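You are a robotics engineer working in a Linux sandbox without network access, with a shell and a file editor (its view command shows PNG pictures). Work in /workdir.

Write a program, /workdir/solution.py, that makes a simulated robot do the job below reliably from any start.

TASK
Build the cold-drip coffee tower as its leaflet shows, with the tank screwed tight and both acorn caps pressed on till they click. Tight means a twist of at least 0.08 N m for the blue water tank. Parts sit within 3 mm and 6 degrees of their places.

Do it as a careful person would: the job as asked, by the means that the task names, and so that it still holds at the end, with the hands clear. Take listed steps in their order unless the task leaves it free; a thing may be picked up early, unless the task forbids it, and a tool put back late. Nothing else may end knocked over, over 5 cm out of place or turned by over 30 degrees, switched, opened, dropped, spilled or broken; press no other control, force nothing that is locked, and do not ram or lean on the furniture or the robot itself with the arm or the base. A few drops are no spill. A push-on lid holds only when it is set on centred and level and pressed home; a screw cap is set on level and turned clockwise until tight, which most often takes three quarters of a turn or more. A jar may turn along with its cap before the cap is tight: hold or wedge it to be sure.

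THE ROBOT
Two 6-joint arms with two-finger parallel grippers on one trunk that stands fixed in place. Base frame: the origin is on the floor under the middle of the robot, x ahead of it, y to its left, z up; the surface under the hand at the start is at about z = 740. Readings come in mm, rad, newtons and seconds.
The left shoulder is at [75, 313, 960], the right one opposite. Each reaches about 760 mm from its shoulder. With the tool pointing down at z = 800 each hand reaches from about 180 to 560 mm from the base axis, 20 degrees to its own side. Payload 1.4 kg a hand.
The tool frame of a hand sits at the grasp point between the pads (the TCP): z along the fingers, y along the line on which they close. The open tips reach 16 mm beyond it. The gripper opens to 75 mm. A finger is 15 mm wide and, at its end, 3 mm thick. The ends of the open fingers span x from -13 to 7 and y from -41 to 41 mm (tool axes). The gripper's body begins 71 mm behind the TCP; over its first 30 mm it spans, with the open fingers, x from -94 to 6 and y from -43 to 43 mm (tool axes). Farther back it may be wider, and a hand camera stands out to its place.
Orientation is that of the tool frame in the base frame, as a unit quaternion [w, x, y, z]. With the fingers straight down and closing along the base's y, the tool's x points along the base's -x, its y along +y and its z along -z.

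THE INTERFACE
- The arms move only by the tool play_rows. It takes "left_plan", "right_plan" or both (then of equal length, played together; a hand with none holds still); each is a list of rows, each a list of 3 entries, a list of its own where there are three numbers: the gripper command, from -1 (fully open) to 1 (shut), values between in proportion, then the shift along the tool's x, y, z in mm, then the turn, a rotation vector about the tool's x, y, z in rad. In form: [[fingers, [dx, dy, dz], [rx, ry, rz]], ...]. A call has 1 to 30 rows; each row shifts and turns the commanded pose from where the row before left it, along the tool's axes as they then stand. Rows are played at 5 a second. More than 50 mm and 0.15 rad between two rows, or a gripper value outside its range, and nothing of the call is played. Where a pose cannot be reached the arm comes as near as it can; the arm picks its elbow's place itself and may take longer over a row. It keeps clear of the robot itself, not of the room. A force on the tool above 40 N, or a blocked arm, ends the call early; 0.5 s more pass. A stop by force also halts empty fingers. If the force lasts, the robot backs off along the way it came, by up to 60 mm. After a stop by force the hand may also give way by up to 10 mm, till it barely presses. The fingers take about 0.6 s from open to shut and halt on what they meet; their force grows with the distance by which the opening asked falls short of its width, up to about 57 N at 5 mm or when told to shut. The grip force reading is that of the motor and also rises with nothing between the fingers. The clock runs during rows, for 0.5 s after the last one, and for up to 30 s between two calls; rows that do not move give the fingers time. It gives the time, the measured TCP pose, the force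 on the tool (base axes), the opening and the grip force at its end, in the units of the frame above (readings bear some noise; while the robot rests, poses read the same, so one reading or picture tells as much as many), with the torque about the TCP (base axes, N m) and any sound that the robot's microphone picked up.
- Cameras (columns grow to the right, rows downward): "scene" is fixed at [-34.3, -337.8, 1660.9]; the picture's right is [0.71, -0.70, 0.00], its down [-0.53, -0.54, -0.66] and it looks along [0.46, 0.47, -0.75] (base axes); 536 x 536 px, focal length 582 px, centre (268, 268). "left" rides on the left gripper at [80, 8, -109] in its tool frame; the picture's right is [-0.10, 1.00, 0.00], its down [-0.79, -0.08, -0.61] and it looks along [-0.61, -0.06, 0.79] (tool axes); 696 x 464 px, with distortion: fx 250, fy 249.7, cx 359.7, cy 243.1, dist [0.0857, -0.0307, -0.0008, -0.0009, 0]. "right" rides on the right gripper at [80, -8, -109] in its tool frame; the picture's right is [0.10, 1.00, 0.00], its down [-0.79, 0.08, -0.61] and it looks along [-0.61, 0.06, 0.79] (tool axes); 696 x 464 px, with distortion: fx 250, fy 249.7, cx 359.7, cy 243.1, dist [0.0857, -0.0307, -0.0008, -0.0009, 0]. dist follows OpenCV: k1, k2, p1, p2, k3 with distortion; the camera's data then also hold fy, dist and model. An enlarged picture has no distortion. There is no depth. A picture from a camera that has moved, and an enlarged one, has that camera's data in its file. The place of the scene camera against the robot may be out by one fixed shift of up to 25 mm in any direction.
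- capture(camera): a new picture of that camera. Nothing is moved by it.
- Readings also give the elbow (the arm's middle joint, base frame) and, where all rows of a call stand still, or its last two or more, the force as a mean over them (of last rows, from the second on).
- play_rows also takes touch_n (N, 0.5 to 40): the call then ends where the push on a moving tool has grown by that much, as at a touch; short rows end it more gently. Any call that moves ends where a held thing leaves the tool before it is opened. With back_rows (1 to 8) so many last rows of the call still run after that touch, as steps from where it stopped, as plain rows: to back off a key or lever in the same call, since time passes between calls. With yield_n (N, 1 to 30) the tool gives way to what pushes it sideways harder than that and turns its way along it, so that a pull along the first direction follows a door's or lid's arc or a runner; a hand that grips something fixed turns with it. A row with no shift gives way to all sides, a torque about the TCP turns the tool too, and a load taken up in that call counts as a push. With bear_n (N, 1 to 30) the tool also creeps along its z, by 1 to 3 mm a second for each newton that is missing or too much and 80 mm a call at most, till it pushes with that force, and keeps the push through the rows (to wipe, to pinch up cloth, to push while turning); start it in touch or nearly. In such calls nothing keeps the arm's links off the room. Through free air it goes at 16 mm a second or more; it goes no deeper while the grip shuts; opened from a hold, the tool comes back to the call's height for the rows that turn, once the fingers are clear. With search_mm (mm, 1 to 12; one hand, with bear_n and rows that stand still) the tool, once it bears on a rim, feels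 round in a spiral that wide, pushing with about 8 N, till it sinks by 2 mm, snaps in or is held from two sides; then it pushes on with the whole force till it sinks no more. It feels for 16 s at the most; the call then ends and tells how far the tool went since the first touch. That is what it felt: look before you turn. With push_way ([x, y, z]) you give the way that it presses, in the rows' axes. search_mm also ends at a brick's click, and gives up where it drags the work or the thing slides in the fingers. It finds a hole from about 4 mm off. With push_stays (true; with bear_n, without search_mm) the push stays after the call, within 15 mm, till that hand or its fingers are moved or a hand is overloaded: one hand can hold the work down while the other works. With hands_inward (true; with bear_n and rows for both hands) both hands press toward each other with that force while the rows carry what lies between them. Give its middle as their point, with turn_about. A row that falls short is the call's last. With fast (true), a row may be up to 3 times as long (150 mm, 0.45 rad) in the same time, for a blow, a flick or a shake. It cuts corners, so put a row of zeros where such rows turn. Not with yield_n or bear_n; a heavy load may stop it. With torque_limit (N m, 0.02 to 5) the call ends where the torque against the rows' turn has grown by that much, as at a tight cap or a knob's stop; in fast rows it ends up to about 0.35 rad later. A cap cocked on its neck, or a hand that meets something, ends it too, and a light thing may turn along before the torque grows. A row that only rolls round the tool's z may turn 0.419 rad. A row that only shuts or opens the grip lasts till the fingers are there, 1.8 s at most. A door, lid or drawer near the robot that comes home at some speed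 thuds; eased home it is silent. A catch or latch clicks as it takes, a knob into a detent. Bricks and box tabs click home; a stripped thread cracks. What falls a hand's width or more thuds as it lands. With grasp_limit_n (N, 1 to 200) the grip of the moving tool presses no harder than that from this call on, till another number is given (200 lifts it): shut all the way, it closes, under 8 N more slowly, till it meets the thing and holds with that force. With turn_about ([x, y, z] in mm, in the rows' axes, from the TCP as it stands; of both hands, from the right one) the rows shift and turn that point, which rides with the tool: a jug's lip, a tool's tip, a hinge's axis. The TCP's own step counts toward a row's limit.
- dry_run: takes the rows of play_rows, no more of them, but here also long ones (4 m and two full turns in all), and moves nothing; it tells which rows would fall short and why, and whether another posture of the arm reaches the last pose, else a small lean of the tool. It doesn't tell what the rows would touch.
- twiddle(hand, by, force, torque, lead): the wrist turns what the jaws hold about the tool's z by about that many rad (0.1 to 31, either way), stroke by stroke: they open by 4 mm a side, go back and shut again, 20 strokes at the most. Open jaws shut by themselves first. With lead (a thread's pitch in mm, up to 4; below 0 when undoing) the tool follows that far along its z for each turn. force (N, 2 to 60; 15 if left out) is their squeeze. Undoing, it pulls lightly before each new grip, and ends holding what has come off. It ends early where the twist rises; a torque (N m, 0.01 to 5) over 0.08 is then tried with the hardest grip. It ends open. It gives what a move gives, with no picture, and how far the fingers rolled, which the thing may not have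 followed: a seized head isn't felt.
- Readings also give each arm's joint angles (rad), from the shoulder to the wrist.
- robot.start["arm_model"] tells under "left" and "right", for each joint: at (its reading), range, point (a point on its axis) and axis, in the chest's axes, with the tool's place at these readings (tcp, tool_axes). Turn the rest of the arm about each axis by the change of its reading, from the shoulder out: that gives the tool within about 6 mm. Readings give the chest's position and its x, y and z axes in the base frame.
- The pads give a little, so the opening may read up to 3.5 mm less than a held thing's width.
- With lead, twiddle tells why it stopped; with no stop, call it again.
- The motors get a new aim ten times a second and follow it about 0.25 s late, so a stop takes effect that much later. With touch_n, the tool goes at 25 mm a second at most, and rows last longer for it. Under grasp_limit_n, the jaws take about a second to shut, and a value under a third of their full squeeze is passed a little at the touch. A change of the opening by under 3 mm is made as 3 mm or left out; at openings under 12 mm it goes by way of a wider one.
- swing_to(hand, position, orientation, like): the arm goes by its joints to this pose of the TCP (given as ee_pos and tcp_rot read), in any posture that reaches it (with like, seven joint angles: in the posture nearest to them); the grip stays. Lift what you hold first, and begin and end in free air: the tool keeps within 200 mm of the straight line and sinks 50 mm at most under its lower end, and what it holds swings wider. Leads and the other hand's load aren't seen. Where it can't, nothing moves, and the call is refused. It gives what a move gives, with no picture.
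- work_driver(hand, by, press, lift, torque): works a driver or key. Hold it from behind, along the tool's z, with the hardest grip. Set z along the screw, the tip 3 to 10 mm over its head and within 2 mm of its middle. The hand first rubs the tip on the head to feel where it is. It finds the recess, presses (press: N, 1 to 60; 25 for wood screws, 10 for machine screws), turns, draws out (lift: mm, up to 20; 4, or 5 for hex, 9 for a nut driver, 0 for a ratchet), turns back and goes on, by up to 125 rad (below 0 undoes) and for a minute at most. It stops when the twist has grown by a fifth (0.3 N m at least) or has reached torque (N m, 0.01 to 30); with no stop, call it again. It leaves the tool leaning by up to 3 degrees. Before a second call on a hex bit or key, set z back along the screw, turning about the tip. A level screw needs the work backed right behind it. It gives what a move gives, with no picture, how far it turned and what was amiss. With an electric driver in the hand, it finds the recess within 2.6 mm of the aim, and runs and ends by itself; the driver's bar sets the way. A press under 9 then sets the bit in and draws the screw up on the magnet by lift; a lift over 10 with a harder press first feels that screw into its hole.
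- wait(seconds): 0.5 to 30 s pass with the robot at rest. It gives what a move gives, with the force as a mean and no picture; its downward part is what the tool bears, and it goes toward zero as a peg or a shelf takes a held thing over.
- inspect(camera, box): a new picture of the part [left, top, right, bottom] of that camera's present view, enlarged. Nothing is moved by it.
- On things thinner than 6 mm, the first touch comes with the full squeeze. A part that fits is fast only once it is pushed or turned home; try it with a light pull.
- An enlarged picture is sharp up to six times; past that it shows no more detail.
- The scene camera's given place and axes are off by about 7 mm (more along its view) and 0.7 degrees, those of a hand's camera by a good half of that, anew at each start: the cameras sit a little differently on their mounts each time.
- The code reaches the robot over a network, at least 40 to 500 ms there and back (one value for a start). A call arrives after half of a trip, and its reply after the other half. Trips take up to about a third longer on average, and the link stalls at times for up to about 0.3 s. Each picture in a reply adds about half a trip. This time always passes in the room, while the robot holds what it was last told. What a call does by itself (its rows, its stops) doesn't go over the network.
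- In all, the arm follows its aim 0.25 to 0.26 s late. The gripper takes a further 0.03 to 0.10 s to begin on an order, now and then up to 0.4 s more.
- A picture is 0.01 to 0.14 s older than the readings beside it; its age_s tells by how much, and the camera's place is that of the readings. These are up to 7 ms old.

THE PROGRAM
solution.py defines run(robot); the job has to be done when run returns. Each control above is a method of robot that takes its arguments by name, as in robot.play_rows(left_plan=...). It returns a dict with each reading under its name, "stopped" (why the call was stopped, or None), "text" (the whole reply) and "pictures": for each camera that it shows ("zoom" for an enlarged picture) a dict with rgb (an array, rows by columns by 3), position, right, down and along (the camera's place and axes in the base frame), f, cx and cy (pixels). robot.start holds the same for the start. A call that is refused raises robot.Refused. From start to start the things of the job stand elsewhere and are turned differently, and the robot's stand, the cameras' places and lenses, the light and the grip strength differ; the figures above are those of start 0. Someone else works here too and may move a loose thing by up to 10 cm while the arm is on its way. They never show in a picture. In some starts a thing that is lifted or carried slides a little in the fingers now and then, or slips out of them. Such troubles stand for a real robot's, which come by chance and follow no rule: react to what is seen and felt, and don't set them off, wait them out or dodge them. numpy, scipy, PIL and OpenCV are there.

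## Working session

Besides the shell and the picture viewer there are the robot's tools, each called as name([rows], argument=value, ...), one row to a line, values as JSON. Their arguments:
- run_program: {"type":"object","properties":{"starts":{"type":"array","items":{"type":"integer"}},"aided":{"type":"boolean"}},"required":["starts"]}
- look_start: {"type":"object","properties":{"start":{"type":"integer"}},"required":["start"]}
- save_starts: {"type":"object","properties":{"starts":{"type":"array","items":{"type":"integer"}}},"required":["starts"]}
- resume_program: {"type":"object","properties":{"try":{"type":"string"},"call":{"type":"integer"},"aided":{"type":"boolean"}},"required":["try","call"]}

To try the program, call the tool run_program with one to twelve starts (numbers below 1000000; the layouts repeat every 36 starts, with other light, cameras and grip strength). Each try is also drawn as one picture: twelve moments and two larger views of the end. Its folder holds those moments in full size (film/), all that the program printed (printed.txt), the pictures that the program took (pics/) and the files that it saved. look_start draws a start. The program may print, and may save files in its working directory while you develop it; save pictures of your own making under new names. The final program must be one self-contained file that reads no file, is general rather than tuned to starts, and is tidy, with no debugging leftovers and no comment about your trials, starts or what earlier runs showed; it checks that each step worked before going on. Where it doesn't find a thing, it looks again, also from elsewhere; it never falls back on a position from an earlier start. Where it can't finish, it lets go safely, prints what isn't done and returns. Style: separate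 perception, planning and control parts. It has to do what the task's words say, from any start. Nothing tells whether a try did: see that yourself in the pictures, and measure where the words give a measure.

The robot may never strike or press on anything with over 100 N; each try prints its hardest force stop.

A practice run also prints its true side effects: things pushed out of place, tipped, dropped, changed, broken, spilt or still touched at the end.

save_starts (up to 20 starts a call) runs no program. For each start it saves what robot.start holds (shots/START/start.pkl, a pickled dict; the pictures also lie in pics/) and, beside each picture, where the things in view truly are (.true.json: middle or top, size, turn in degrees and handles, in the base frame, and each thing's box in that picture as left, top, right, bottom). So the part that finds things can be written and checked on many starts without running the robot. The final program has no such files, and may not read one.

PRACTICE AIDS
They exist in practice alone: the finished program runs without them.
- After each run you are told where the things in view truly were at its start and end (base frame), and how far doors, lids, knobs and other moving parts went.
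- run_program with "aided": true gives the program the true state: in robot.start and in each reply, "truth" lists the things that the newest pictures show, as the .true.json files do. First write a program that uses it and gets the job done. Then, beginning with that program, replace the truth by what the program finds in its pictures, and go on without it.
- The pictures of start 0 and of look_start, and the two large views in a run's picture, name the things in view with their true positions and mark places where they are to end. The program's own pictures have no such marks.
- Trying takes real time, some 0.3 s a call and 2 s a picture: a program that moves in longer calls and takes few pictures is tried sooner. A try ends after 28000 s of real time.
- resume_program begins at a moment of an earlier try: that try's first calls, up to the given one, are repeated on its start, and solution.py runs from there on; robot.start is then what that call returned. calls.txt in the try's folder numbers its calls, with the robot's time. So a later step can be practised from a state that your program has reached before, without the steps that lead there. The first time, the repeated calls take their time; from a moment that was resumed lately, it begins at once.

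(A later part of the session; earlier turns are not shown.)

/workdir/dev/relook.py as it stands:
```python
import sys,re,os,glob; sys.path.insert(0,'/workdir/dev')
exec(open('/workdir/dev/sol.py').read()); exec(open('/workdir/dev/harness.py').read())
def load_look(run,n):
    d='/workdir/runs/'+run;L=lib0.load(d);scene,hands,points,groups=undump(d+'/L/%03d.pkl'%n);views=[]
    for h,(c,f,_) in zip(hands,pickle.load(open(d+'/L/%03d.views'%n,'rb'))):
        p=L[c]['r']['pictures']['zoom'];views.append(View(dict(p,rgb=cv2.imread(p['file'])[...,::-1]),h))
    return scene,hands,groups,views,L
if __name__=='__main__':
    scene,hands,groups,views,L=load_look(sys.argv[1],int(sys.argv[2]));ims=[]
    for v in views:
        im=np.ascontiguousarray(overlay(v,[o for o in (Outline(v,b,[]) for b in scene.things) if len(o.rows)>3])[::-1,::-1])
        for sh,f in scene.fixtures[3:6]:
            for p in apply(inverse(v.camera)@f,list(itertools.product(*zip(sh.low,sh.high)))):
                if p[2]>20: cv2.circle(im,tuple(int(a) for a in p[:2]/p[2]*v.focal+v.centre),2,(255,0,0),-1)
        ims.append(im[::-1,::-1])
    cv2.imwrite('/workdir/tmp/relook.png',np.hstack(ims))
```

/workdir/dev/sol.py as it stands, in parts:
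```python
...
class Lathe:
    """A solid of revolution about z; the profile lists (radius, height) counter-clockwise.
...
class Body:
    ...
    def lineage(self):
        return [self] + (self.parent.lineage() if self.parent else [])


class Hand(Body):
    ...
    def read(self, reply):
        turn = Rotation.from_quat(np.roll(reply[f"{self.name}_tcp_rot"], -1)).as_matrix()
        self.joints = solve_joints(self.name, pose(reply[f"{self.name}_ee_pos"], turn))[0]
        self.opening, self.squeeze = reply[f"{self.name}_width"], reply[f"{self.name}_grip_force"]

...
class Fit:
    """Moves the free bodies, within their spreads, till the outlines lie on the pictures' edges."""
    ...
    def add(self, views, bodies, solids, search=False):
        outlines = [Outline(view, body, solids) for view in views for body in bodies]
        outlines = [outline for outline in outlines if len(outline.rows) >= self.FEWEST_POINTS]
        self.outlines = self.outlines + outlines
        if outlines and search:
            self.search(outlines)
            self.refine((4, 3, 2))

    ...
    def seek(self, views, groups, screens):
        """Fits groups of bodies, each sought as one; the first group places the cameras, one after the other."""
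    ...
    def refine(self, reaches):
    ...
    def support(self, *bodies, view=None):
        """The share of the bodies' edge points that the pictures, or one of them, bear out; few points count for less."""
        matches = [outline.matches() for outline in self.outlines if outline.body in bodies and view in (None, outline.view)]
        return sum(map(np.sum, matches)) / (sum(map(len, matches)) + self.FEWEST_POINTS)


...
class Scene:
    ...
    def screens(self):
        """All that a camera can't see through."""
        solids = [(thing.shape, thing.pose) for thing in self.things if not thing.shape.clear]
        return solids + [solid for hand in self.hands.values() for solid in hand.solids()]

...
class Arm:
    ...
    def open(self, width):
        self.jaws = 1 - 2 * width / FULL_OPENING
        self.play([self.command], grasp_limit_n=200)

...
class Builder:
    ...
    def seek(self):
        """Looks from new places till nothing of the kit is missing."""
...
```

View /workdir/tmp/a.png

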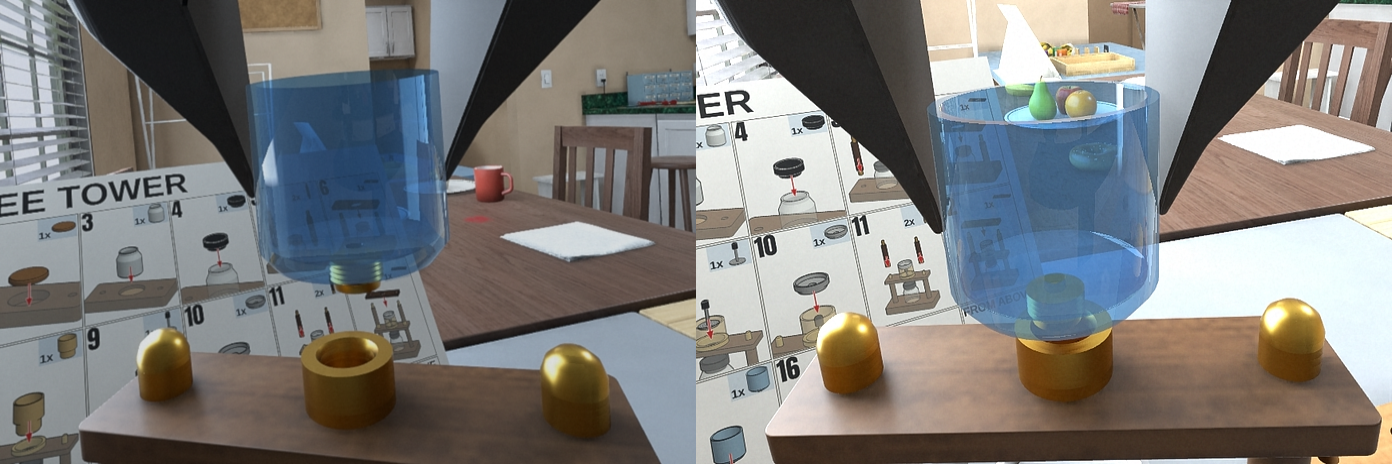

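```bash
cd /workdir && cat > tmp/tk.py <<'E'
exec(open('/workdir/dev/relook.py').read().split("if __name__")[0])
cases=[]
for run in sorted(glob.glob('/workdir/runs/098*')):
    ns=[int(m.group(1)) for l in open(run+'/out.txt') if (m:=re.match(r'\s+look (\d+) .* tank sup .* tower',l))]
    for n in ns[:2]:
        scene,hands,groups,views,L=load_look(run.split('/')[-1],n);it=iter(views)
        fit=Fit(list(dict.fromkeys([*hands,*(l for g in groups for b in g for l in b.lineage())])));fit.seek(views[::-1],groups,scene.screens)
        cases.append((views,groups[1][0],scene.screens(),groups[1][0].deviation.copy()))
def score(p):
    rn,z0,zb,cw,ch,zi,top=p
    sh=Lathe([(0,z0),(rn,z0),(rn,zb),(28.05-cw,zb),(28.05,zb+ch),(28.05,top),(25.2,top),(25.2,zi),(0,zi)],[5,6],clear=True);S=[];D=[]
    for views,t,scr,dev in cases:
        t.shape=sh;t.deviation=dev.copy();p0=t.position;f=Fit([t]);f.add(views,[t],scr);f.refine((3,2));S.append(f.support(t));D.append(t.position-p0)
    return np.mean(S),np.mean(D,axis=0)
p=np.array([9,0.01,10,2.5,2.5,14,60.7]);print('old',score([9,0.01,10,0.01,0.01,14,60.7]));best=score(p)[0];print(best)
for step in (1,0.5,0.25):
    for i in range(6):
        for sg in (1,-1):
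            while True:
                q=p.copy();q[i]+=sg*step
                if q[1]<0: break
                s=score(q)[0]
                if s<=best: break
                p,best=q,s
    print(step,p,score(p))
E
timeout 560 python3 tmp/tk.py
```

```text
old (np.float64(0.4759803921568627), array([ 0.,  0., -0.]))
0.47720588235294115
1 [ 8.   0.  11.   1.5  2.5 14.  60.7] (np.float64(0.5000000000000001), array([-0., -0.,  0.]))
0.5 [ 8.   0.  11.5  1.5  3.  14.5 60.7] (np.float64(0.5524509803921568), array([-0.1, -0.1, -0. ]))
0.25 [ 8.   0.  11.5  1.5  3.  14.5 60.7] (np.float64(0.5524509803921568), array([-0.1, -0.1, -0. ]))
```

```bash
cd /workdir && ls && wc -l src/* && cat src/70_job*
```

```text
build.py
dev
mont.py
pics
runs
shots
solution.py
src
src_w8
start0
tmp
   167 src/10_geometry.py
   211 src/20_shapes.py
   116 src/30_kit.py
   163 src/40_perception.py
   178 src/41_fit.py
   146 src/42_calibration.py
    56 src/43_finder.py
   201 src/44_scene.py
   211 src/50_planning.py
   166 src/60_control.py
   509 src/70_job.py
  2124 total


# ======================================================================================
# The job
# ======================================================================================

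# Tool poses (x, y, z, then tilt, heading and roll in degrees) from which the cameras cover the table.
SURVEY = {
    "left": [(300, 330, 980, 10, 60, 10), (380, 270, 940, 0, 20, 0), (330, 190, 1030, 25, 15, -25),
             (370, 70, 950, 5, -35, 0), (480, 140, 960, 15, 25, 20), (430, 200, 1060, 35, -50, -30),
             (480, 330, 950, 15, -40, -20), (470, 460, 960, 20, 50, -10), (330, 380, 1040, 15, -15, 15),
             (360, 500, 950, 5, 5, 0)],
    "right": [(340, -260, 950, 5, 15, 0), (480, -230, 960, 20, 10, -15), (400, -200, 1060, 35, 65, 30),
              (500, -150, 960, 25, 60, 20), (360, -10, 1000, 15, 50, 15), (450, 20, 970, 25, 10, 0),
              (470, -60, 960, 20, -10, -20), (380, -110, 940, 0, -15, 0), (300, -120, 970, 10, -25, -15),
              (330, -260, 1040, 20, 5, 15)],
}
WHOLE_VIEW, NEAR_VIEW = [0, 0, 696, 464], [165, 0, 555, 260]
PUSH_STEP, HARDEST_PUSH = 3, 30
# Under this push it takes 0.1 N m to rock the posts off their shoulders, and more to wind the tower up by this angle.
TIGHT_PUSH, TIGHT_WIND = 18, 8 * DEG
MOST_TWIST = 0.6  # N m as read, friction included
MOST_STROKES, MOST_TRIES = 24, 5


def survey_poses(hand):
    return [tool_pose(row[:3], *np.multiply(row[3:], DEG)) for row in SURVEY[hand]]


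class Builder:
    def __init__(self, robot):
        self.hands = {name: Hand(name, robot.start) for name in HANDS}
        self.sounds = set()
        self.arms = {name: Arm(robot, hand, list(self.hands.values()), self.sounds) for name, hand in self.hands.items()}
        self.scene = Scene(self.hands)
        self.eyes = Eyes(robot, self.scene)
        self.to_do, self.doubted = list(STEPS), set()
        self.thread_left = PARTS["tank"].proud  # how far the tank has yet to be screwed down
        self.stood_at = {}  # for each thing that has been in a hand, the pose in which it last stood

    def other(self, arm):
        return self.arms[OTHER[arm.hand.name]]

    def planner(self, arm, thing):
        """A planner for handling a thing once the other arm is out of the way."""
        return Planner(self.scene, arm.hand, [thing, self.other(arm).hand])

    def rest_joints(self, arm):
        return arm.hand.joints_for(tool_pose((290, 420 * SIDE[arm.hand.name], 1020), 15 * DEG, 0))[0]

    def travel(self, arm, joints):
        """Takes an arm to a posture through free air."""
        arm.regain_step()
        route = Planner(self.scene, arm.hand).path(joints)
        if route is None:
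            raise Setback(f"no free way for the {arm.hand.name} arm")
        arm.follow(route, Arm.BRISK)
        arm.hand.deviation = np.zeros(6)

    def go(self, arm, joints):
        """Takes an arm to a posture once the other one is out of its way."""
        self.rest(self.other(arm))
        self.travel(arm, joints)

    def rest(self, arm):
        if travel(arm.hand.joints - self.rest_joints(arm)) > 40:
            self.travel(arm, self.rest_joints(arm))

    def survey(self):
        """Calibrates both arms and finds the kit."""
        wide, near = [], []
        self.arms["right"].follow([self.rest_joints(self.arms["right"])], Arm.BRISK)
        for name, arm in self.arms.items():
            for tool in survey_poses(name):
                arm.follow([solve_joints(name, tool)[0]], Arm.BRISK)
                posture = copy.copy(arm.hand)
                wide.append(self.eyes.view(posture, WHOLE_VIEW))
                near.append(self.eyes.view(posture, NEAR_VIEW))
            locate_camera(arm.hand, wide[-len(SURVEY[name]):])
        self.scene.add_leaflet(Calibration(list(self.hands.values()), wide).solve())
        self.scene.take_stock(near)
        self.persist(self.scene.add_holders)

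    def sweep(self, shift):
        """Views of the table from those poses of the survey, shifted, that the arms can take."""
        views = []
        for name, arm in self.arms.items():
            for tool in survey_poses(name) if not self.scene.held_by(arm.hand) else []:
                joints, room = arm.hand.joints_for(shifted(tool, shift))
                if room > Planner.LEAST_ROOM and Planner(self.scene, arm.hand, [self.other(arm).hand]).is_roomy(joints):
                    arm.jaws = -1.0
                    self.go(arm, joints)
                    views.append(self.eyes.view(copy.copy(arm.hand), NEAR_VIEW))
                    self.scene.place_camera(views[-1])
        return views

    def seek(self):
        """Looks from new places till nothing of the kit is missing."""
        for shift, rigour in (((-15, 25, -10), 1.0), ((20, -30, -25), 0.55)):
            if self.scene.missing():
                self.scene.take_stock(self.sweep(shift), rigour)
        if self.scene.missing():
            raise Setback(f"not found: {', '.join(self.scene.missing())}")
        if BASE not in self.scene.tower:
            self.scene.found_tower()

    def hold(self, arm, thing, doubt):
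        """Notes that a thing rides with a hand, and by how much (mm) it may have slid between the jaws."""
        spread = (doubt, 0.4, doubt, 0.4 * doubt, 2 * doubt, 0.6 * doubt)
        thing.settle(thing.pose, spread, arm.hand, arm.hand.pose @ pose(PINCH))

    def check_standing(self, arm, thing, doubt=2.0):
        self.scene.stand(thing, thing.pose, doubt)
        fit = self.eyes.look([arm.hand], apply(thing.pose, thing.shape.skin), [[thing]])
        if fit.support(thing) < 0.5:
            raise Lost(thing)

    def pick(self, arm, thing, tool):
        part = PARTS[thing.name]
        grip = inverse(thing.pose) @ tool
        arm.jaws = 1 - 2 * open_width(thing) / FULL_OPENING
        self.go(arm, arm.hand.joints_for(backed_off(tool))[0])
        self.check_standing(arm, thing)
        arm.steer(thing.pose @ grip, PINCH, 1.2, 1.0)
        arm.shut(part.squeeze)
        self.check_grip(arm, thing)
        local = inverse(arm.hand.pose) @ thing.pose
        thing.settle(arm.hand.pose @ shifted(local, (0, -apply(local, apply(grip, PINCH))[1], 0)), np.zeros(6))
        self.hold(arm, thing, 2.0)
        self.stood_at[thing] = thing.pose
        arm.slide(shifted(arm.hand.pose, LIFT * UP))
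        self.check_held(arm, thing)

    def check_grip(self, arm, thing):
        if not arm.grips(PARTS[thing.name].width):
            raise Lost(thing)

    def check_held(self, arm, thing):
        self.check_grip(arm, thing)
        self.hold(arm, thing, 2.0)
        fit = self.eyes.look([arm.hand], apply(thing.pose, thing.shape.skin), [[thing]])
        if fit.support(thing) < 0.35:
            raise Setback(f"the {thing.name} isn't seen in the hand")

    def look_at_tower(self, arm, thing, step, doubt=1.0):
        """Measures the tower and the part for a step with both cameras; gives the part's way to its seat."""
        self.scene.straighten()
        group = self.scene.held_by(arm.hand) or [thing]
        if group[0].parent is arm.hand:
            self.check_grip(arm, group[0])
            self.hold(arm, group[0], doubt)
        points = [apply(self.scene.seat(*step)[0], thing.shape.skin), *(apply(part.pose, part.shape.skin) for part in group)]
        tower = [part for part in self.scene.tower.values() if part not in group and part.name not in BURIED]
        fit = self.eyes.look([arm.hand, self.other(arm).hand], np.vstack(points), [tower, group])
        if fit.support(*tower) < 0.3:
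            raise Lost(self.scene.tower[BASE])
        if fit.support(*group) < 0.35:
            raise Lost(group[0])
        self.doubted.clear()
        return self.scene.seat(*step)[0][:3, 3] - thing.position

    def watch(self, arm, thing, step, seated):
        """Brings the other hand's camera to where it sees a part's seat from the side, clear of the seated tool."""
        helper, part, (seat, host) = self.other(arm), PARTS[thing.name], self.scene.seat(*step)
        mouth = apply(seat, circle(min(thing.shape.radius, 25), part.depth + 3, 8)[:, :3])
        screens = arm.hand.solids() + [(body.shape, body.pose) for body in self.scene.things if body not in (thing, host)]
        planner = Planner(self.scene, helper.hand)
        swings = np.unique(np.linspace(-1.2, 1.2, 5) * part.swing)
        for tool in [backed_off(seated), *(turned(seated, swing * UP, seat[:3, 3]) for swing in swings)]:
            planner.avoid(arm.hand.at(arm.hand.joints_for(tool)[0]))
        joints = planner.watch_post(mouth, screens, (arm.hand.pose @ arm.hand.mount)[:3, 3])
        if joints is None:
            raise Setback("no place to watch from")
        helper.jaws = -1.0
        self.travel(helper, joints)

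    def tool_for(self, arm, thing, step, height):
        """The tool's pose that has a held thing upright at a height over its seat."""
        seat, period = self.scene.seat(*step)[0], PARTS[thing.name].period
        yaw = yaw_of(upright(thing.pose))
        if period:
            yaw += wrapped(yaw_of(seat) - yaw, period)
        return pose(seat[:3, 3] + height * UP, yaw * UP) @ inverse(thing.pose) @ arm.hand.pose

    def station(self, step):
        part = PARTS[step[0]]
        return Station(self.scene.seat(*step)[0], part.depth + HOVER, part.period, True, part.swing)

    def put_back(self, arm, thing):
        """Returns a held thing to where it was taken from."""
        tool = self.stood_at[thing] @ inverse(thing.pose) @ arm.hand.pose
        self.go(arm, arm.hand.joints_for(shifted(tool, LIFT * UP))[0])
        arm.lower(tool, apply(inverse(arm.hand.pose), thing.position), self.stood_at[thing][2, 3] + HOVER)
        self.scene.stand(thing, self.stood_at[thing])
        self.let_go(arm, thing)

    def carry(self, arm, thing, station):
        """Brings a held thing over a station."""
        grip = inverse(thing.pose) @ arm.hand.pose
        tool = self.planner(arm, thing).best_turn(thing, grip, station)[1]
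        if tool is None:
            self.put_back(arm, thing)
            raise Setback(f"the {thing.name} can't be put in as it was held")
        rise = station.frame[2, 3] + station.rise - (tool @ inverse(grip))[2, 3]
        self.go(arm, arm.hand.joints_for(shifted(tool, rise * UP))[0])

    def set_down(self, arm, thing, station):
        """Stands a held thing on the table."""
        self.carry(arm, thing, station)
        self.check_held(arm, thing)
        frame = pose(station.frame[:3, 3], upright(thing.pose)[:3, :3])
        tool = frame @ inverse(thing.pose) @ arm.hand.pose
        arm.steer(shifted(tool, 5 * UP), PINCH, 3, 2)
        arm.slide(shifted(tool, -4 * UP), Arm.CREEP)
        self.scene.stand(thing, frame)
        self.let_go(arm, thing)

    def lower(self, arm, thing, step, height):
        """Lowers a held thing to a height over its seat; gives the way that it is then seen to have left."""
        mouth = self.scene.seat(*step)[0][2, 3] + PARTS[thing.name].entry
        arm.lower(self.tool_for(arm, thing, step, height), apply(inverse(arm.hand.pose), thing.position), mouth)
        return self.look_at_tower(arm, thing, step)

    def insert(self, arm, thing, step):
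        """Lowers a held thing into its seat, checking on it just over the mouth, just inside it and at the end."""
        part = PARTS[thing.name]
        for _ in range(6):
            end = drop_height(thing.name, inverse(thing.pose) @ arm.hand.pose) + part.proud + 0.7
            way = self.lower(arm, thing, step, part.entry + 7)
            if -way[2] > part.entry + 4 and norm(way[:2]) > 1:
                self.lower(arm, thing, step, part.entry + 3)
            way = self.lower(arm, thing, step, max(part.entry - 5, end))
            if end + 1 < -way[2] < part.entry - 2:
                way = self.lower(arm, thing, step, end)
            if -way[2] < end + 1.6 and norm(way[:2]) < 8:
                return
            arm.slide(shifted(arm.hand.pose, max(part.entry + 9 + way[2], 0) * UP))
            self.look_at_tower(arm, thing, step, 2.0)
        raise Setback(f"the {thing.name} doesn't go in")

    def press_home(self, arm, cap):
        """Pushes a held cap down, ever harder, till it clicks."""
        tool, foot = arm.hand.pose, apply(inverse(arm.hand.pose), cap.position)
        for _ in range(HARDEST_PUSH // PUSH_STEP):
            if not self.sounds & CLICKS:
                arm.bear(PUSH_STEP, foot, tool)
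        arm.ease()

    def wind(self, arm):
        """How far the top shelf is seen to be turned clockwise against the base."""
        shelf = self.scene.tower[TOP]
        shelf.settle(shelf.pose, (2, 2, 0.5, 0.5, 0.5, 3))
        fit = self.eyes.look([arm.hand, self.other(arm).hand], apply(shelf.pose, shelf.shape.skin), [[shelf]])
        if fit.support(shelf) < 0.35:
            raise Lost(shelf)
        return wrapped(yaw_of(self.scene.tower[BASE].pose) - yaw_of(shelf.pose), np.pi)

    def stroke(self, arm, tank, valve):
        """Turns the held tank clockwise to the end of the hand's swing, or till it is tight; tells whether it is."""
        self.thread_left += np.clip(self.scene.height(tank, TANK) - self.thread_left, -0.3, 0.05)
        near_seat = self.thread_left < 0.55 * PITCH
        push = TIGHT_PUSH if near_seat else PUSH_STEP
        self.scene.install(valve, VALVE)
        tool = self.tool_for(arm, tank, TANK, self.scene.height(tank, TANK))
        foot, wind, tight = apply(inverse(arm.hand.pose), tank.position), 0.0, False
        left = wrapped(heading_of(tool) - bearing(arm.hand.name, tank.position)) + PARTS[tank.name].swing
        for _ in range(push // PUSH_STEP):
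            arm.bear(PUSH_STEP, foot, tool)
        while (left > 0 or wind > TIGHT_WIND / 2) and not tight:
            angle = min(max(left, 3 * DEG), TIGHT_WIND + 2 * DEG - max(wind, 0) if near_seat else 24 * DEG)
            tool, left = arm.turn(-angle, push, foot, tool), left - angle
            self.thread_left = max(self.thread_left - PITCH * angle / (2 * np.pi), 0)
            wind = self.wind(arm) if near_seat else 0.0
            tight = wind > TIGHT_WIND or arm.twist() > MOST_TWIST
        if tight:
            arm.turn(wind + 2 * VALVE_PLAY, push, foot, tool)
        arm.ease()
        return tight

    def swing_back(self, arm, valve):
        """Lifts the valve's square out of its hole by the tank, and turns both back by a quarter."""
        self.scene.hang_valve(self.thread_left)
        lifted, axis = self.tool_for(arm, valve, VALVE, VALVE_LIFT), self.scene.seat(*VALVE)[0][:3, 3]
        arm.slide(lifted)
        arm.trace([turned(lifted, angle * UP, axis) for angle in np.linspace(0, np.pi / 2, 20)], Arm.STEADY)

    def screw_tight(self, arm, tank):
        """Screws the tank on in one grip, a quarter turn at a time, with the shelf's hole as a spanner on the valve."""
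        valve = self.scene.tower[VALVE]
        if tank.parent is not arm.hand:
            self.hold(arm, tank, 1.0)
            self.stood_at[tank] = tank.pose
        self.look_at_tower(arm, tank, TANK)
        for _ in range(MOST_STROKES):
            if valve.parent is tank:
                self.insert(arm, valve, VALVE)
            if self.stroke(arm, tank, valve):
                return
            self.swing_back(arm, valve)
        raise Setback("the tank doesn't get tight")

    def on_thread(self, arm):
        """Whether a hand holds the tank in the valve, so that it can't take it away."""
        return any(thing.name == "tank" and norm(thing.position - self.scene.seat(*TANK)[0][:3, 3]) < PARTS["tank"].depth
                   for thing in self.scene.held_by(arm.hand))

    def let_go(self, arm, thing):
        if arm.jaws > 0.99:
            arm.ease()
            arm.shut(3)
            arm.open(open_width(thing))
        arm.rise()
        arm.slide(backed_off(arm.hand.pose))

    def fasten(self, arm, thing, step):
        """Fastens a part that is held in its seat, if it needs that, and lets go of it."""
        if thing.name == "acorn cap":
            self.press_home(arm, thing)
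        if step == TANK:
            self.screw_tight(arm, thing)
            self.scene.install(thing, step)
        self.let_go(arm, thing)

    def check_seated(self, arm, thing, step):
        """Checks that a part sits in its seat; one that stands too high counts as loose again."""
        height = -self.look_at_tower(arm, thing, step)[2]
        if height > PARTS[thing.name].proud + 2:
            self.scene.stand(self.scene.tower.pop(step), thing.pose)
            raise Setback(f"the {thing.name} isn't down in its seat")
        if thing.name == "acorn cap" and height > 0.5 and not self.sounds & CLICKS:
            raise Setback("the acorn cap hasn't clicked")
        if step == TANK and height > 1:
            raise Setback("the tank isn't screwed down")

    def draw(self, arm, shelf, pull):
        """Draws a shelf along its tray by its middle hole."""
        tool = Planner(self.scene, arm.hand, [shelf]).hook(shelf, pull)
        if tool is None:
            raise Setback(f"the {shelf.name} is out of reach")
        grip = inverse(shelf.pose) @ tool
        arm.jaws = -1.0
        self.go(arm, arm.hand.joints_for(shifted(tool, 35 * UP))[0])
        self.check_standing(arm, shelf)
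        arm.shut(10)
        arm.steer(shifted(shelf.pose @ grip, 14 * UP), PINCH, 1.5, 3)
        arm.steer(shelf.pose @ grip, PINCH, 3, 1.5, tries=4)
        arm.slide(shifted(shelf.pose @ grip, pull))
        self.scene.stand(shelf, shifted(shelf.pose, pull))
        arm.slide(shifted(arm.hand.pose, 45 * UP))
        arm.open(FULL_OPENING)
        self.check_standing(arm, shelf, 6)

    def relay(self, thing, step):
        """Brings a thing to where the left hand can take it."""
        name, end = step
        if name == "square-hole shelf" and thing.position[2] > TABLE_Z + 6:
            near_end = min(apply(self.scene.tray, [(0, 63, 12), (0, -63, 12)]), key=lambda end: end[0])
            if norm(near_end - thing.position) > 30:
                return self.draw(self.arms["left"], thing, (near_end - thing.position) * LEVEL)
        if name.endswith("post"):
            if end < 0:
                raise Setback(f"the {name} is out of reach")
            self.build((name, -end))
            post = self.scene.tower.pop((name, -end))
            return self.scene.stand(post, post.pose)
        for arm in reversed(self.arms.values()):
            planner = self.planner(arm, thing)
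            for station in planner.free_spots(thing)[:40] if planner.best_grip(thing, standing(thing)) is not None else []:
                tool = planner.best_grip(thing, standing(thing), station)
                if tool is not None:
                    self.pick(arm, thing, tool)
                    return self.set_down(arm, thing, station)
        raise Setback(f"the {name} is out of reach")

    def fetch(self, step):
        """Takes the part for a step into a hand that can put it in, unless one has it already."""
        for arm in self.arms.values():
            for thing in self.scene.held_by(arm.hand):
                return arm, thing
        for _ in range(3):
            things = sorted(self.scene.loose(step[0]), key=lambda thing: norm(thing.position - SHOULDER["left"]))
            for arm, thing in itertools.product(self.arms.values(), things):
                tool = self.planner(arm, thing).best_grip(thing, standing(thing), self.station(step))
                if tool is not None:
                    self.pick(arm, thing, tool)
                    return arm, thing
            self.relay(things[0], step)
        raise Setback(f"the {step[0]} is out of reach")

    def put_in(self, step):
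        """Brings the part for a step into its seat and fastens it; gives the arm that did it."""
        arm, thing = self.fetch(step)
        if not self.on_thread(arm):
            self.carry(arm, thing, self.station(step))
            self.watch(arm, thing, step, self.tool_for(arm, thing, step, 0))
            self.look_at_tower(arm, thing, step, 2.0)
            arm.slide(self.tool_for(arm, thing, step, PARTS[thing.name].depth + 13))
        if step not in self.scene.tower:
            self.insert(arm, thing, step)
            self.scene.install(thing, step)
        self.fasten(arm, thing, step)
        return arm

    def come_back(self, step):
        """Looks afresh at a part that is in the tower already, and fastens it if it needs that; gives the arm that did it."""
        thing = self.scene.tower[step]
        self.scene.straighten()
        for arm in self.arms.values():
            tool = self.planner(arm, thing).best_grip(thing, self.station(step))
            if tool is not None:
                break
        else:
            raise Setback(f"the {thing.name} is out of reach")
        grip = shifted(tool, -self.scene.seat(*step)[0][:3, 3] - UP)
        arm.jaws = 1 - 2 * open_width(thing) / FULL_OPENING
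        self.go(arm, arm.hand.joints_for(backed_off(tool))[0])
        self.watch(arm, thing, step, tool)
        self.look_at_tower(arm, thing, step)
        if PARTS[thing.name].proud:
            arm.steer(shifted(grip, thing.position), PINCH, 1.2, 1.0)
            arm.shut(PARTS[thing.name].squeeze)
            self.check_grip(arm, thing)
            self.fasten(arm, thing, step)
        return arm

    def build(self, step):
        self.sounds -= CLICKS
        left_there = step in self.scene.tower and not any(map(self.on_thread, self.arms.values()))
        arm = self.come_back(step) if left_there else self.put_in(step)
        self.check_seated(arm, self.scene.tower[step], step)

    def notice_slip(self, arm):
        """Gives up what has left a hand; a part that left it just over its seat is first looked for there."""
        arm.call("wait", seconds=1)
        held = self.scene.held_by(arm.hand)
        if held and not arm.grips(PARTS[held[0].name].width):
            for thing in reversed(held):
                step = next(step for step in (*self.to_do, VALVE) if step[0] == thing.name)
                if norm(thing.position - self.scene.seat(*step)[0][:3, 3]) < PARTS[thing.name].depth + HOVER:
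                    self.scene.install(thing, step)
                else:
                    self.scene.forget(thing)

    def get_clear(self, arm):
        """Draws a hand back into free air: upward with what it holds, else open and backward."""
        away = shifted(arm.hand.pose, LIFT * UP)
        if not self.scene.held_by(arm.hand):
            arm.open(min(arm.hand.opening + 2 * JAW_GAP * (arm.jaws > 0.99), FULL_OPENING))
            away = backed_off(arm.hand.pose)
        if not Planner(self.scene, arm.hand).is_roomy(arm.hand.joints):
            tools = [blend(arm.hand.pose, away, share) for share in (1, 0.7, 0.4)]
            arm.slide(next((tool for tool in tools if arm.hand.joints_for(tool)[1] > 0.02), arm.hand.pose))

    def recover(self, setback):
        """Gives up what isn't where it was taken to be, a part of the tower at the second time; gets the hands clear."""
        if isinstance(setback, Lost) and not isinstance(setback.thing.parent, Hand):
            if setback.thing in self.doubted or setback.thing not in self.scene.tower.values():
                self.scene.forget(setback.thing)
            self.doubted.add(setback.thing)
        for arm in self.arms.values():
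            self.notice_slip(arm)
            if self.on_thread(arm):
                arm.ease()
            else:
                self.get_clear(arm)

    def persist(self, action):
        """Does something once the whole kit is found, and tries again after setbacks."""
        trouble, self.doubted = None, set()
        for _ in range(MOST_TRIES):
            try:
                if trouble:
                    print(f"Trying again: {trouble}.")
                    self.recover(trouble)
                self.seek()
                return action()
            except Setback as setback:
                trouble = setback
        raise trouble

    def assemble(self):
        """Takes the leaflet's steps in turn; if a cap is heard to come off, the caps are pressed home again."""
        for _ in range(2 * len(STEPS)):
            if not self.to_do:
                return
            self.persist(lambda: self.build(self.to_do[0]))
            self.to_do[:1] = [step for step in self.scene.tower if step[0] == "acorn cap" and POP in self.sounds]
            self.sounds.clear()

    def withdraw(self):
        """Empties both hands and parks them."""
        for arm in self.arms.values():
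            self.notice_slip(arm)
            self.get_clear(arm)
            for thing in self.scene.held_by(arm.hand)[:1]:
                self.put_back(arm, thing)
        for arm in reversed(self.arms.values()):
            self.rest(arm)


def run(robot):
    builder = Builder(robot)
    for stages in ((builder.survey, builder.assemble), (builder.withdraw,)):
        try:
            for stage in stages:
                stage()
        except Exception as trouble:
            print(f"Stopped: {trouble}.")
    print(f"Not done: {', '.join(name for name, _ in builder.to_do)}." if builder.to_do else "The tower is built.")
```

```bash
cd /workdir && cat build.py && grep -n -i "tank" src/30_kit* | head -20
```

```text
import glob,sys
src=''.join(open(f).read() for f in sorted(glob.glob('/workdir/src/*.py')))
H=open('/workdir/dev/harness.py').read()
open('/workdir/dev/sol.py','w').write(src)
if len(sys.argv)>1:
    open('/workdir/solution.py','w').write(src+('' if sys.argv[1]=='final' else '\n\n'+H+open(sys.argv[1]).read()))
11:PITCH = 1.5  # of the tank's thread
41:    "tank": Lathe([(0, 0), (9, 0), (9, 10), (28.05, 10), (28.05, 60.7), (25.2, 60.7), (25.2, 14), (0, 14)], [4, 5],
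90:    "tank": Part("valve", 37.5, 56.1, (30,), 35, proud=4.5, swing=(np.pi / 2 + VALVE_PLAY) / 2),
91:    "lid": Part("tank", 54.7, 14, (13.5,), 25),
97:BASE, TOP, VALVE, TANK = ("base", 0), ("square-hole shelf", 0), ("valve", 0), ("tank", 0)
```

```bash
cd /workdir && cat src/30_kit.py && cat dev/ed.py && cat src/60_control.py
```

```text
# ======================================================================================
# The kit and the hands
# ======================================================================================

POST_X = 64.0
PLAY = 0.6
VALVE_PLAY = 4 * DEG  # how far the valve's square turns either way in its hole
VALVE_LIFT = 32.0  # a lift that takes the square well clear of the hole
PITCH = 1.5  # of the tank's thread
JAW_GAP = 7.0
DOME_CENTRE = 11.3
DOME = [(8.45 * np.cos(angle), DOME_CENTRE + 8.45 * np.sin(angle)) for angle in np.arange(0, 90, 15) * DEG]
SHAPES = {
    "base": Plate(179, 99.5, 26, 7.7, [(-POST_X, 6.4, 16, False), (POST_X, 6.4, 16, False), (0, 28.3, 16, False)]),
    "round-hole shelf": Plate(159.5, 57.5, 10, 4.5,
                              [(-POST_X, 5.6, 10, False), (POST_X, 5.6, 10, False), (0, 24.5, 10, False)]),
    "square-hole shelf": Plate(159.5, 47.5, 10, 4.5,
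                               [(-POST_X, 5.6, 10, False), (POST_X, 5.6, 10, False), (0, 9.5, 10, True)]),
    "rack": Plate(230, 52, 22, 4.4),
    "block": Plate(160, 55, 40, 4),
    "cork pad": Lathe([(0, 0), (25.9, 0), (27.4, 1.5), (27.4, 7.8), (26.2, 9), (0, 9)], [3]),
    "carafe": Lathe([(0, 0), (24.8, 0), (27.25, 2.6), (27.25, 42), (21, 54), (21, 60), (18.2, 60), (18.2, 54),
                     (24.45, 41.3), (24.45, 4), (0, 4)], [5, 6], clear=True),
    "funnel": Lathe([(4.9, 0), (16, 0), (17.4, 1.4), (17.4, 8), (23, 8), (23, 20), (4.9, 8)], [5, 6]),
    "two-pin post": Lathe([(0, 0), (3.8, 0), (5, 1.2), (5, 14), (9, 14), (9, 98), (5, 98), (5, 120.8), (3.8, 122),
                           (0, 122)], [5, 7]),
    "collar": Lathe([(21.45, 0), (22.7, 0), (23.9, 1.2), (23.9, 7), (28, 7), (28, 15), (22.55, 15), (21.45, 11.5)],
                    [5, 6]),
    "cup": Lathe([(0, 0), (18.8, 0), (20.8, 2), (20.8, 24), (26, 24), (26, 60), (23.1, 60), (23.1, 27), (18, 27),
                  (18, 4), (0, 4)], [5, 6], clear=True),
    "filter": Lathe([(0, 0), (16.3, 0), (17.3, 1), (17.3, 3), (2.5, 3), (2.5, 36), (6, 36), (6, 49), (5, 50), (0, 50)],
                    [3, 7]),
    "dish": Lathe([(5.9, 0), (21.3, 0), (22.5, 1.3), (22.5, 6), (26, 6), (26, 15), (23.35, 15), (22.2, 8.8), (5.9, 7)],
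                  [5, 6, 8]),
    "socket post": Lathe([(0, 0), (9, 0), (9, 86), (5, 86), (5, 103.8), (3.8, 105), (0, 105)], [2, 4]),
    "acorn cap": Lathe([(0, 0), (8.45, 0), *DOME, (0, 19.75)], [2]),
    "valve": Keyed([(0, 0), (1.5, 0), (3.5, 9), (3.5, 31), (14, 31), (14, 46), (9.5, 46), (9.5, 33), (0, 33)],
                   [5, 6], 8.9, 11, 31),
    "tank": Lathe([(0, 0), (9, 0), (9, 10), (28.05, 10), (28.05, 60.7), (25.2, 60.7), (25.2, 14), (0, 14)], [4, 5],
                  clear=True),
    "lid": Lathe([(0, 0), (23.1, 0), (24.6, 1.5), (24.6, 6), (28, 6), (28, 10), (27, 11), (7, 11), (7, 22.5),
                  (5.5, 24), (0, 24)], [5, 8]),
}

RACKED = [("two-pin post", 90, 8), ("two-pin post", 30, 8), ("socket post", -30, 6), ("socket post", -90, 6)]
TRAY = [cuboid((-58, 58), (-80, 80), (0, 4)), cuboid((-47, -37), (-80, 80), (0, 12)), cuboid((37, 47), (-80, 80), (0, 12))]
CORK_STAND = Lathe([(0, 0), (25, 0), (25, 12), (0, 12)])


class Part(NamedTuple):
    host: str  # the part of the tower that takes it
    seat: float  # the height of its foot over its host's foot
    width: float  # what it measures between the jaws
    tips: tuple  # heights over its foot at which the fingertips may end, the best first
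    squeeze: float
    period: float = 0.0  # the turn that brings it onto itself; 0 if it is round
    rim: float = -np.inf  # the height over its seated foot at which the fingertips would meet the tower
    lead: float = 0.0  # how far it goes into its host before the fit gets close
    proud: float = 0.0  # how far it may stand above its seat till it is pressed or screwed home
    gap: float = JAW_GAP  # how far each open jaw stands off it
    swing: float = 0.0  # how far the hand has to turn it either way in its seat

    @property
    def depth(self):
        """How far above its seat it is clear of its host."""
        return SHAPES[self.host].height - self.seat

    @property
    def entry(self):
        """How far above its seat it has to be centred."""
        return self.depth - self.lead


PARTS = {
    "cork pad": Part("base", 10, 54.8, (4.5,), 20, rim=16),
    "carafe": Part("base", 19, 54.5, (24,), 20),
    "funnel": Part("carafe", 52, 46, (10,), 20),
    "two-pin post": Part("base", 12, 18, (68, 76), 30),
    "round-hole shelf": Part("two-pin post", 98, 57.5, (-2, -5, 2), 35, np.pi),
    "collar": Part("round-hole shelf", 3, 56, (9.5,), 25, rim=7),
    "cup": Part("collar", -9, 52, (40,), 20),
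    "filter": Part("cup", 4, 12, (39,), 20, lead=33, gap=4),
    "dish": Part("cup", 54, 52, (8,), 20, rim=6),
    "socket post": Part("two-pin post", 108, 18, (56, 64), 30),
    "square-hole shelf": Part("socket post", 86, 47.5, (-2, -5, 2), 35, np.pi),
    "acorn cap": Part("socket post", 96, 16.9, (4,), 55, rim=0, proud=1.5),
    "valve": Part("square-hole shelf", -21, 28, (34,), 30, np.pi / 2, rim=31, lead=9),
    "tank": Part("valve", 37.5, 56.1, (30,), 35, proud=4.5, swing=(np.pi / 2 + VALVE_PLAY) / 2),
    "lid": Part("tank", 54.7, 14, (13.5,), 25),
}
POSTS = ("two-pin post", "socket post")
PAIRED = (*POSTS, "acorn cap")
BURIED = ("cork pad", "filter")
# The leaflet's steps: each part, and the end of the tower that it goes to (0 for the middle).
BASE, TOP, VALVE, TANK = ("base", 0), ("square-hole shelf", 0), ("valve", 0), ("tank", 0)
STEPS = [(name, end) for name in PARTS for end in ((1, -1) if name in PAIRED else (0,))]

# A finger in tool axes, with y counted outward from its pad.
FINGER_END = [(7, 0, 16), (7, 3, 16), (-5, 0, 16), (-5, 3, 16), (-19, 0, 0), (-19, 5, 0),
              (7, 0, -11), (7, 7, -11), (-27, 0, -11), (-27, 7, -11)]
FINGER_ROOT = [(7, 0, -11), (7, 7, -11), (-27, 0, -11), (-27, 7, -11), (7, 23.5, -50), (-90, 23.5, -53), (-90, 4, -53),
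               (7, 4.5, -66), (7, 23.5, -66), (-93, 4.5, -66), (-93, 23.5, -66)]
FINGERS = {side: [Convex(np.multiply(FINGER_END, [1, side, 1]), 5), Convex(np.multiply(FINGER_ROOT, [1, side, 1]), 11)]
           for side in (-1, 1)}
PALM = [cuboid((-94, 7), (-45, 45), (-92, -62)), cuboid((-76, -12), (-32, 32), (-200, -92), 20),
        cuboid((-12, 80), (-12, 12), (-135, -117))]
LINKS = [cuboid((-45, 310), (-45, 45), (-45, 45), 45), cuboid((-35, 285), (-35, 35), (-35, 70), 30),
         cuboid((-35, 105), (-36, 36), (-40, 40), 25)]
PINCH = np.array([2.0, 0.0, 14.0])
CAMERA_CASE = cuboid((-21, 21), (-17, 17), (-28, -0.5))
# The edges that the left camera sees on its own open gripper; the right one is its mirror image.
GRIPPER_EDGES = [[(7, 40.7, 13.3), (7, 44.7, -9.6)], [(7, -40.6, 13.3), (7, -44.6, -9.6)],
                 [(7, 46.8, -15.3), (7, 60.1, -47.3)], [(7, -46.7, -15.3), (7, -60.1, -47.3)],
                 [(7, 8, -62.4), (7, 25, -62.4)], [(7, 34, -67.3), (7, 57, -67.3)], [(7, -44, -61), (7, -59, -61)]]
def sub(f,a,b):
    import glob
    f=glob.glob('/workdir/src/'+f+'*')[0] if '/' not in f else f
    s=open(f).read();assert s.count(a)==1,(f,a,s.count(a));open(f,'w').write(s.replace(a,b))
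def redef(f,head,new):
    """replace the def/class that starts with head (with its indentation)"""
    import glob,re
    f=glob.glob('/workdir/src/'+f+'*')[0] if '/' not in f else f
    L=open(f).read().split('\n');I=[i for i,l in enumerate(L) if l.startswith(head)];assert len(I)==1,(f,head,I)
    i=I[0];ind=len(head)-len(head.lstrip());j=i+1
    while j<len(L) and (not L[j].strip() or len(L[j])-len(L[j].lstrip())>ind): j+=1
    while not L[j-1].strip(): j-=1
    if not new:
        while j<len(L)-1 and not L[j].strip(): j+=1
    open(f,'w').write('\n'.join(L[:i]+(new.strip('\n').split('\n') if new else [])+L[j:]))


# ======================================================================================
# Control: the joints are springs with friction, so the command has to lead the wanted pose
# ======================================================================================

CLICKS, POP = {"snap", "click"}, "pop"  # what is heard when a cap goes home, and when it comes off


class Arm:
    """Moves one hand by rows, and keeps track of the joint angles that it is commanded to."""
    STIFFNESS = np.array([80.0, 80.0, 80.0, 10.0, 10.0, 10.0]) * 1000
    FRICTION_LAG = np.array([4.0, 12.0, 7.0, 7.0, 4.0, 4.0]) / 1000
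    BRISK, STEADY, GENTLE, CREEP = 36.0, 24.0, 12.0, 4.0  # mm a row
    GAIN = 0.45  # the share of a miss that one call corrects
    STRIDE = 2.5  # a step down
    STALL, STALL_IN_AIR = 11.0, 25.0  # how far the command may go down while the tool stands still
    TURN_WEIGHT = 2.5  # what a turn of the tool counts against a turn of a joint
    MM_PER_RAD = 300.0
    MOST_ROWS = 30

    def __init__(self, robot, hand, hands, sounds):
        self.robot, self.hand, self.hands, self.sounds = robot, hand, hands, sounds
        self.command, self.jaws, self.in_step, self.trim = hand.joints, -1.0, True, np.zeros(6)

    def call(self, control, **arguments):
        try:
            reply = getattr(self.robot, control)(**arguments)
        except self.robot.Refused as refusal:
            raise Setback(f"the {self.hand.name} arm refused a move: {refusal}") from refusal
        for hand in self.hands:
            hand.read(reply)
        self.sounds.update(sound for sound in (*CLICKS, POP) if sound in str(reply.get("heard")))
        return reply

    def steps(self, route):
        """The tool's steps, in its own axes, between sets of joint angles."""
        tools = [forward(self.hand.name, joints) for joints in route]
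        return [inverse(first) @ last for first, last in zip(tools, tools[1:])]

    def play(self, commands, **options):
        """Plays a row for each set of joint angles; a call that ends early leaves the command where the arm is."""
        name, commands = self.hand.name, np.clip(commands, JOINT_LOW + 0.005, JOINT_HIGH - 0.005)
        for start in range(0, len(commands), self.MOST_ROWS):
            some = commands[start:start + self.MOST_ROWS]
            rows = [[self.jaws, step[:3, 3].tolist(), rotvec(step).tolist()] for step in self.steps([self.command, *some])]
            reply = self.call("play_rows", **{f"{name}_plan": rows}, **options)
            self.command = some[-1]
            if reply["stopped"] or "out of reach" in reply["text"]:
                self.command, self.in_step = self.hand.joints, False
                raise Setback(f"the {name} arm stopped: {reply['stopped'] or 'out of reach'}")

    def follow(self, route, pace):
        """Goes through sets of joint angles, easing in and out."""
        route = np.vstack([np.linspace(first, last, 8) for first, last in zip([self.command, *route], route)])
        lengths = [max(norm(step[:3, 3]), self.MM_PER_RAD * norm(rotvec(step))) for step in self.steps(route)]
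        marks = np.r_[0, np.cumsum(np.add(lengths, 1e-6))]
        count = int(marks[-1] / pace) + 3
        strides = np.minimum(np.minimum(np.arange(count), np.arange(count)[::-1]) + 1, 3)
        reached = np.cumsum(strides) / strides.sum() * marks[-1]
        self.play(np.array([np.interp(reached, marks, angles) for angles in route.T]).T)

    def regain_step(self):
        """Makes the command known again after a call has ended early; the hand has to be in free air."""
        if not self.in_step:
            tool = forward(self.hand.name, self.hand.joints)
            self.command, self.in_step = self.hand.joints, True
            self.call("swing_to", hand=self.hand.name, position=tool[:3, 3].tolist(),
                      orientation=np.roll(Rotation.from_matrix(tool[:3, :3]).as_quat(), 1).tolist(),
                      like=np.insert(self.hand.joints, 2, 0).tolist())

    def trace(self, tools, pace):
        """Goes through poses, leading each joint by its friction and by what it has lately fallen short."""
        route = np.array([self.hand.joints_for(tool)[0] for tool in tools])
        self.follow(route + self.trim + self.FRICTION_LAG * np.tanh(np.gradient(route, axis=0) * len(route) / 0.005), pace)
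        self.trim = self.trim + 0.15 * np.clip(route[-1] - self.hand.joints, -0.012, 0.012)

    def slide(self, tool, pace=GENTLE):
        """Goes in a straight line to a pose."""
        self.trace([blend(self.hand.pose, tool, share) for share in np.linspace(0, 1, 6)], pace)

    def correction(self, shift, point, tool):
        """A small change of the joints that shifts a point on the tool, while the tool turns toward a pose."""
        rows = np.vstack([self.hand.jacobian(point), self.TURN_WEIGHT * self.hand.joint_twists()[3:]])
        wanted = np.r_[shift, self.TURN_WEIGHT * self.GAIN * rotvec(tool @ inverse(self.hand.pose))]
        return np.linalg.solve(rows.T @ rows + np.eye(6), rows.T @ wanted)

    def nudge(self, shift, point, tool):
        self.play([self.command + self.correction(shift, point, tool)])

    def aim(self, tool, push, point):
        """The command that, but for friction, has the tool at a pose and pushing down at a point on it."""
        joints = self.hand.joints_for(tool)[0]
        return joints - push * self.hand.at(joints).jacobian(point)[2] / self.STIFFNESS

    def advance(self, step, point, tool, pace):
        """Changes the command by a step, and by what keeps a point on the tool over where a pose has it."""
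        self.follow([self.command + step + self.correction(self.GAIN * self.miss(tool, point) * LEVEL, point, tool)], pace)

    def bear(self, push, point, tool):
        """Pushes down harder by some newtons at a point on the tool, which is to keep a pose."""
        self.advance(self.aim(tool, push, point) - self.aim(tool, 0, point), point, tool, self.GENTLE)

    def turn(self, angle, push, point, tool):
        """Turns the tool on from a pose about the upright through the point at which it pushes; gives the new pose."""
        goal = turned(tool, angle * UP, apply(tool, point))
        self.advance(self.aim(goal, push, point) - self.aim(tool, push, point), point, tool, self.BRISK)
        return goal

    def miss(self, tool, point):
        """The way from a point on the tool to where a pose has it."""
        return apply(tool, point) - apply(self.hand.pose, point)

    def steer(self, tool, point, across, high, tries=14):
        """Brings a point on the tool to where a pose has it, within tolerances across and in height."""
        self.slide(tool)
        for _ in range(tries):
            miss = self.miss(tool, point)
            if norm(miss[:2]) < across and abs(miss[2]) < high:
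                return True
            self.nudge(miss * (0.6, 0.6, 0.9), point, tool)
        return False

    def lower(self, tool, point, mouth):
        """Lowers a point on the tool to where a pose has it, most closely on line at the height of a mouth.

        Where something holds it up, it stops and takes the push off again. Tells whether it got there.
        """
        lowest, behind = np.inf, 0.0
        for _ in range(50):
            miss, height = self.miss(tool, point), apply(self.hand.pose, point)[2] - mouth
            if miss[2] > -0.5:
                return True
            if height < lowest - 1.2:
                lowest, behind = height, 0.0
            if behind > (self.STALL if height < 2 else self.STALL_IN_AIR):
                break
            stride = self.STRIDE * (norm(miss[:2]) < 0.9 + 0.3 * abs(height))
            self.nudge(self.GAIN * miss * LEVEL - stride * UP, point, tool)
            behind += stride
        self.nudge(behind * UP, point, tool)
        return False

    def ease(self):
        """Takes all push and twist off the tool."""
        self.follow([self.hand.joints], self.GENTLE)

    def rise(self):
        """Lifts the tool a little by the shoulder alone, so that it can't dip on the way."""
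        self.play([self.command - [0, 1.8 * self.FRICTION_LAG[1], 0, 0, 0, 0]])

    def twist(self):
        """The clockwise twist (N m) about the upright that the last joint puts out, its own friction included."""
        lead = self.command[5] - self.hand.joints[5]
        return -self.STIFFNESS[5] / 1000 * lead / self.hand.joint_twists()[5, 5]

    def grips(self, width):
        return -4.5 < self.hand.opening - width < 2.5 and self.hand.squeeze > 4

    def open(self, width):
        self.jaws = 1 - 2 * width / FULL_OPENING
        self.play([self.command], grasp_limit_n=200)

    def shut(self, squeeze):
        self.jaws = 1.0
        self.play([self.command] * 2, grasp_limit_n=squeeze)
```

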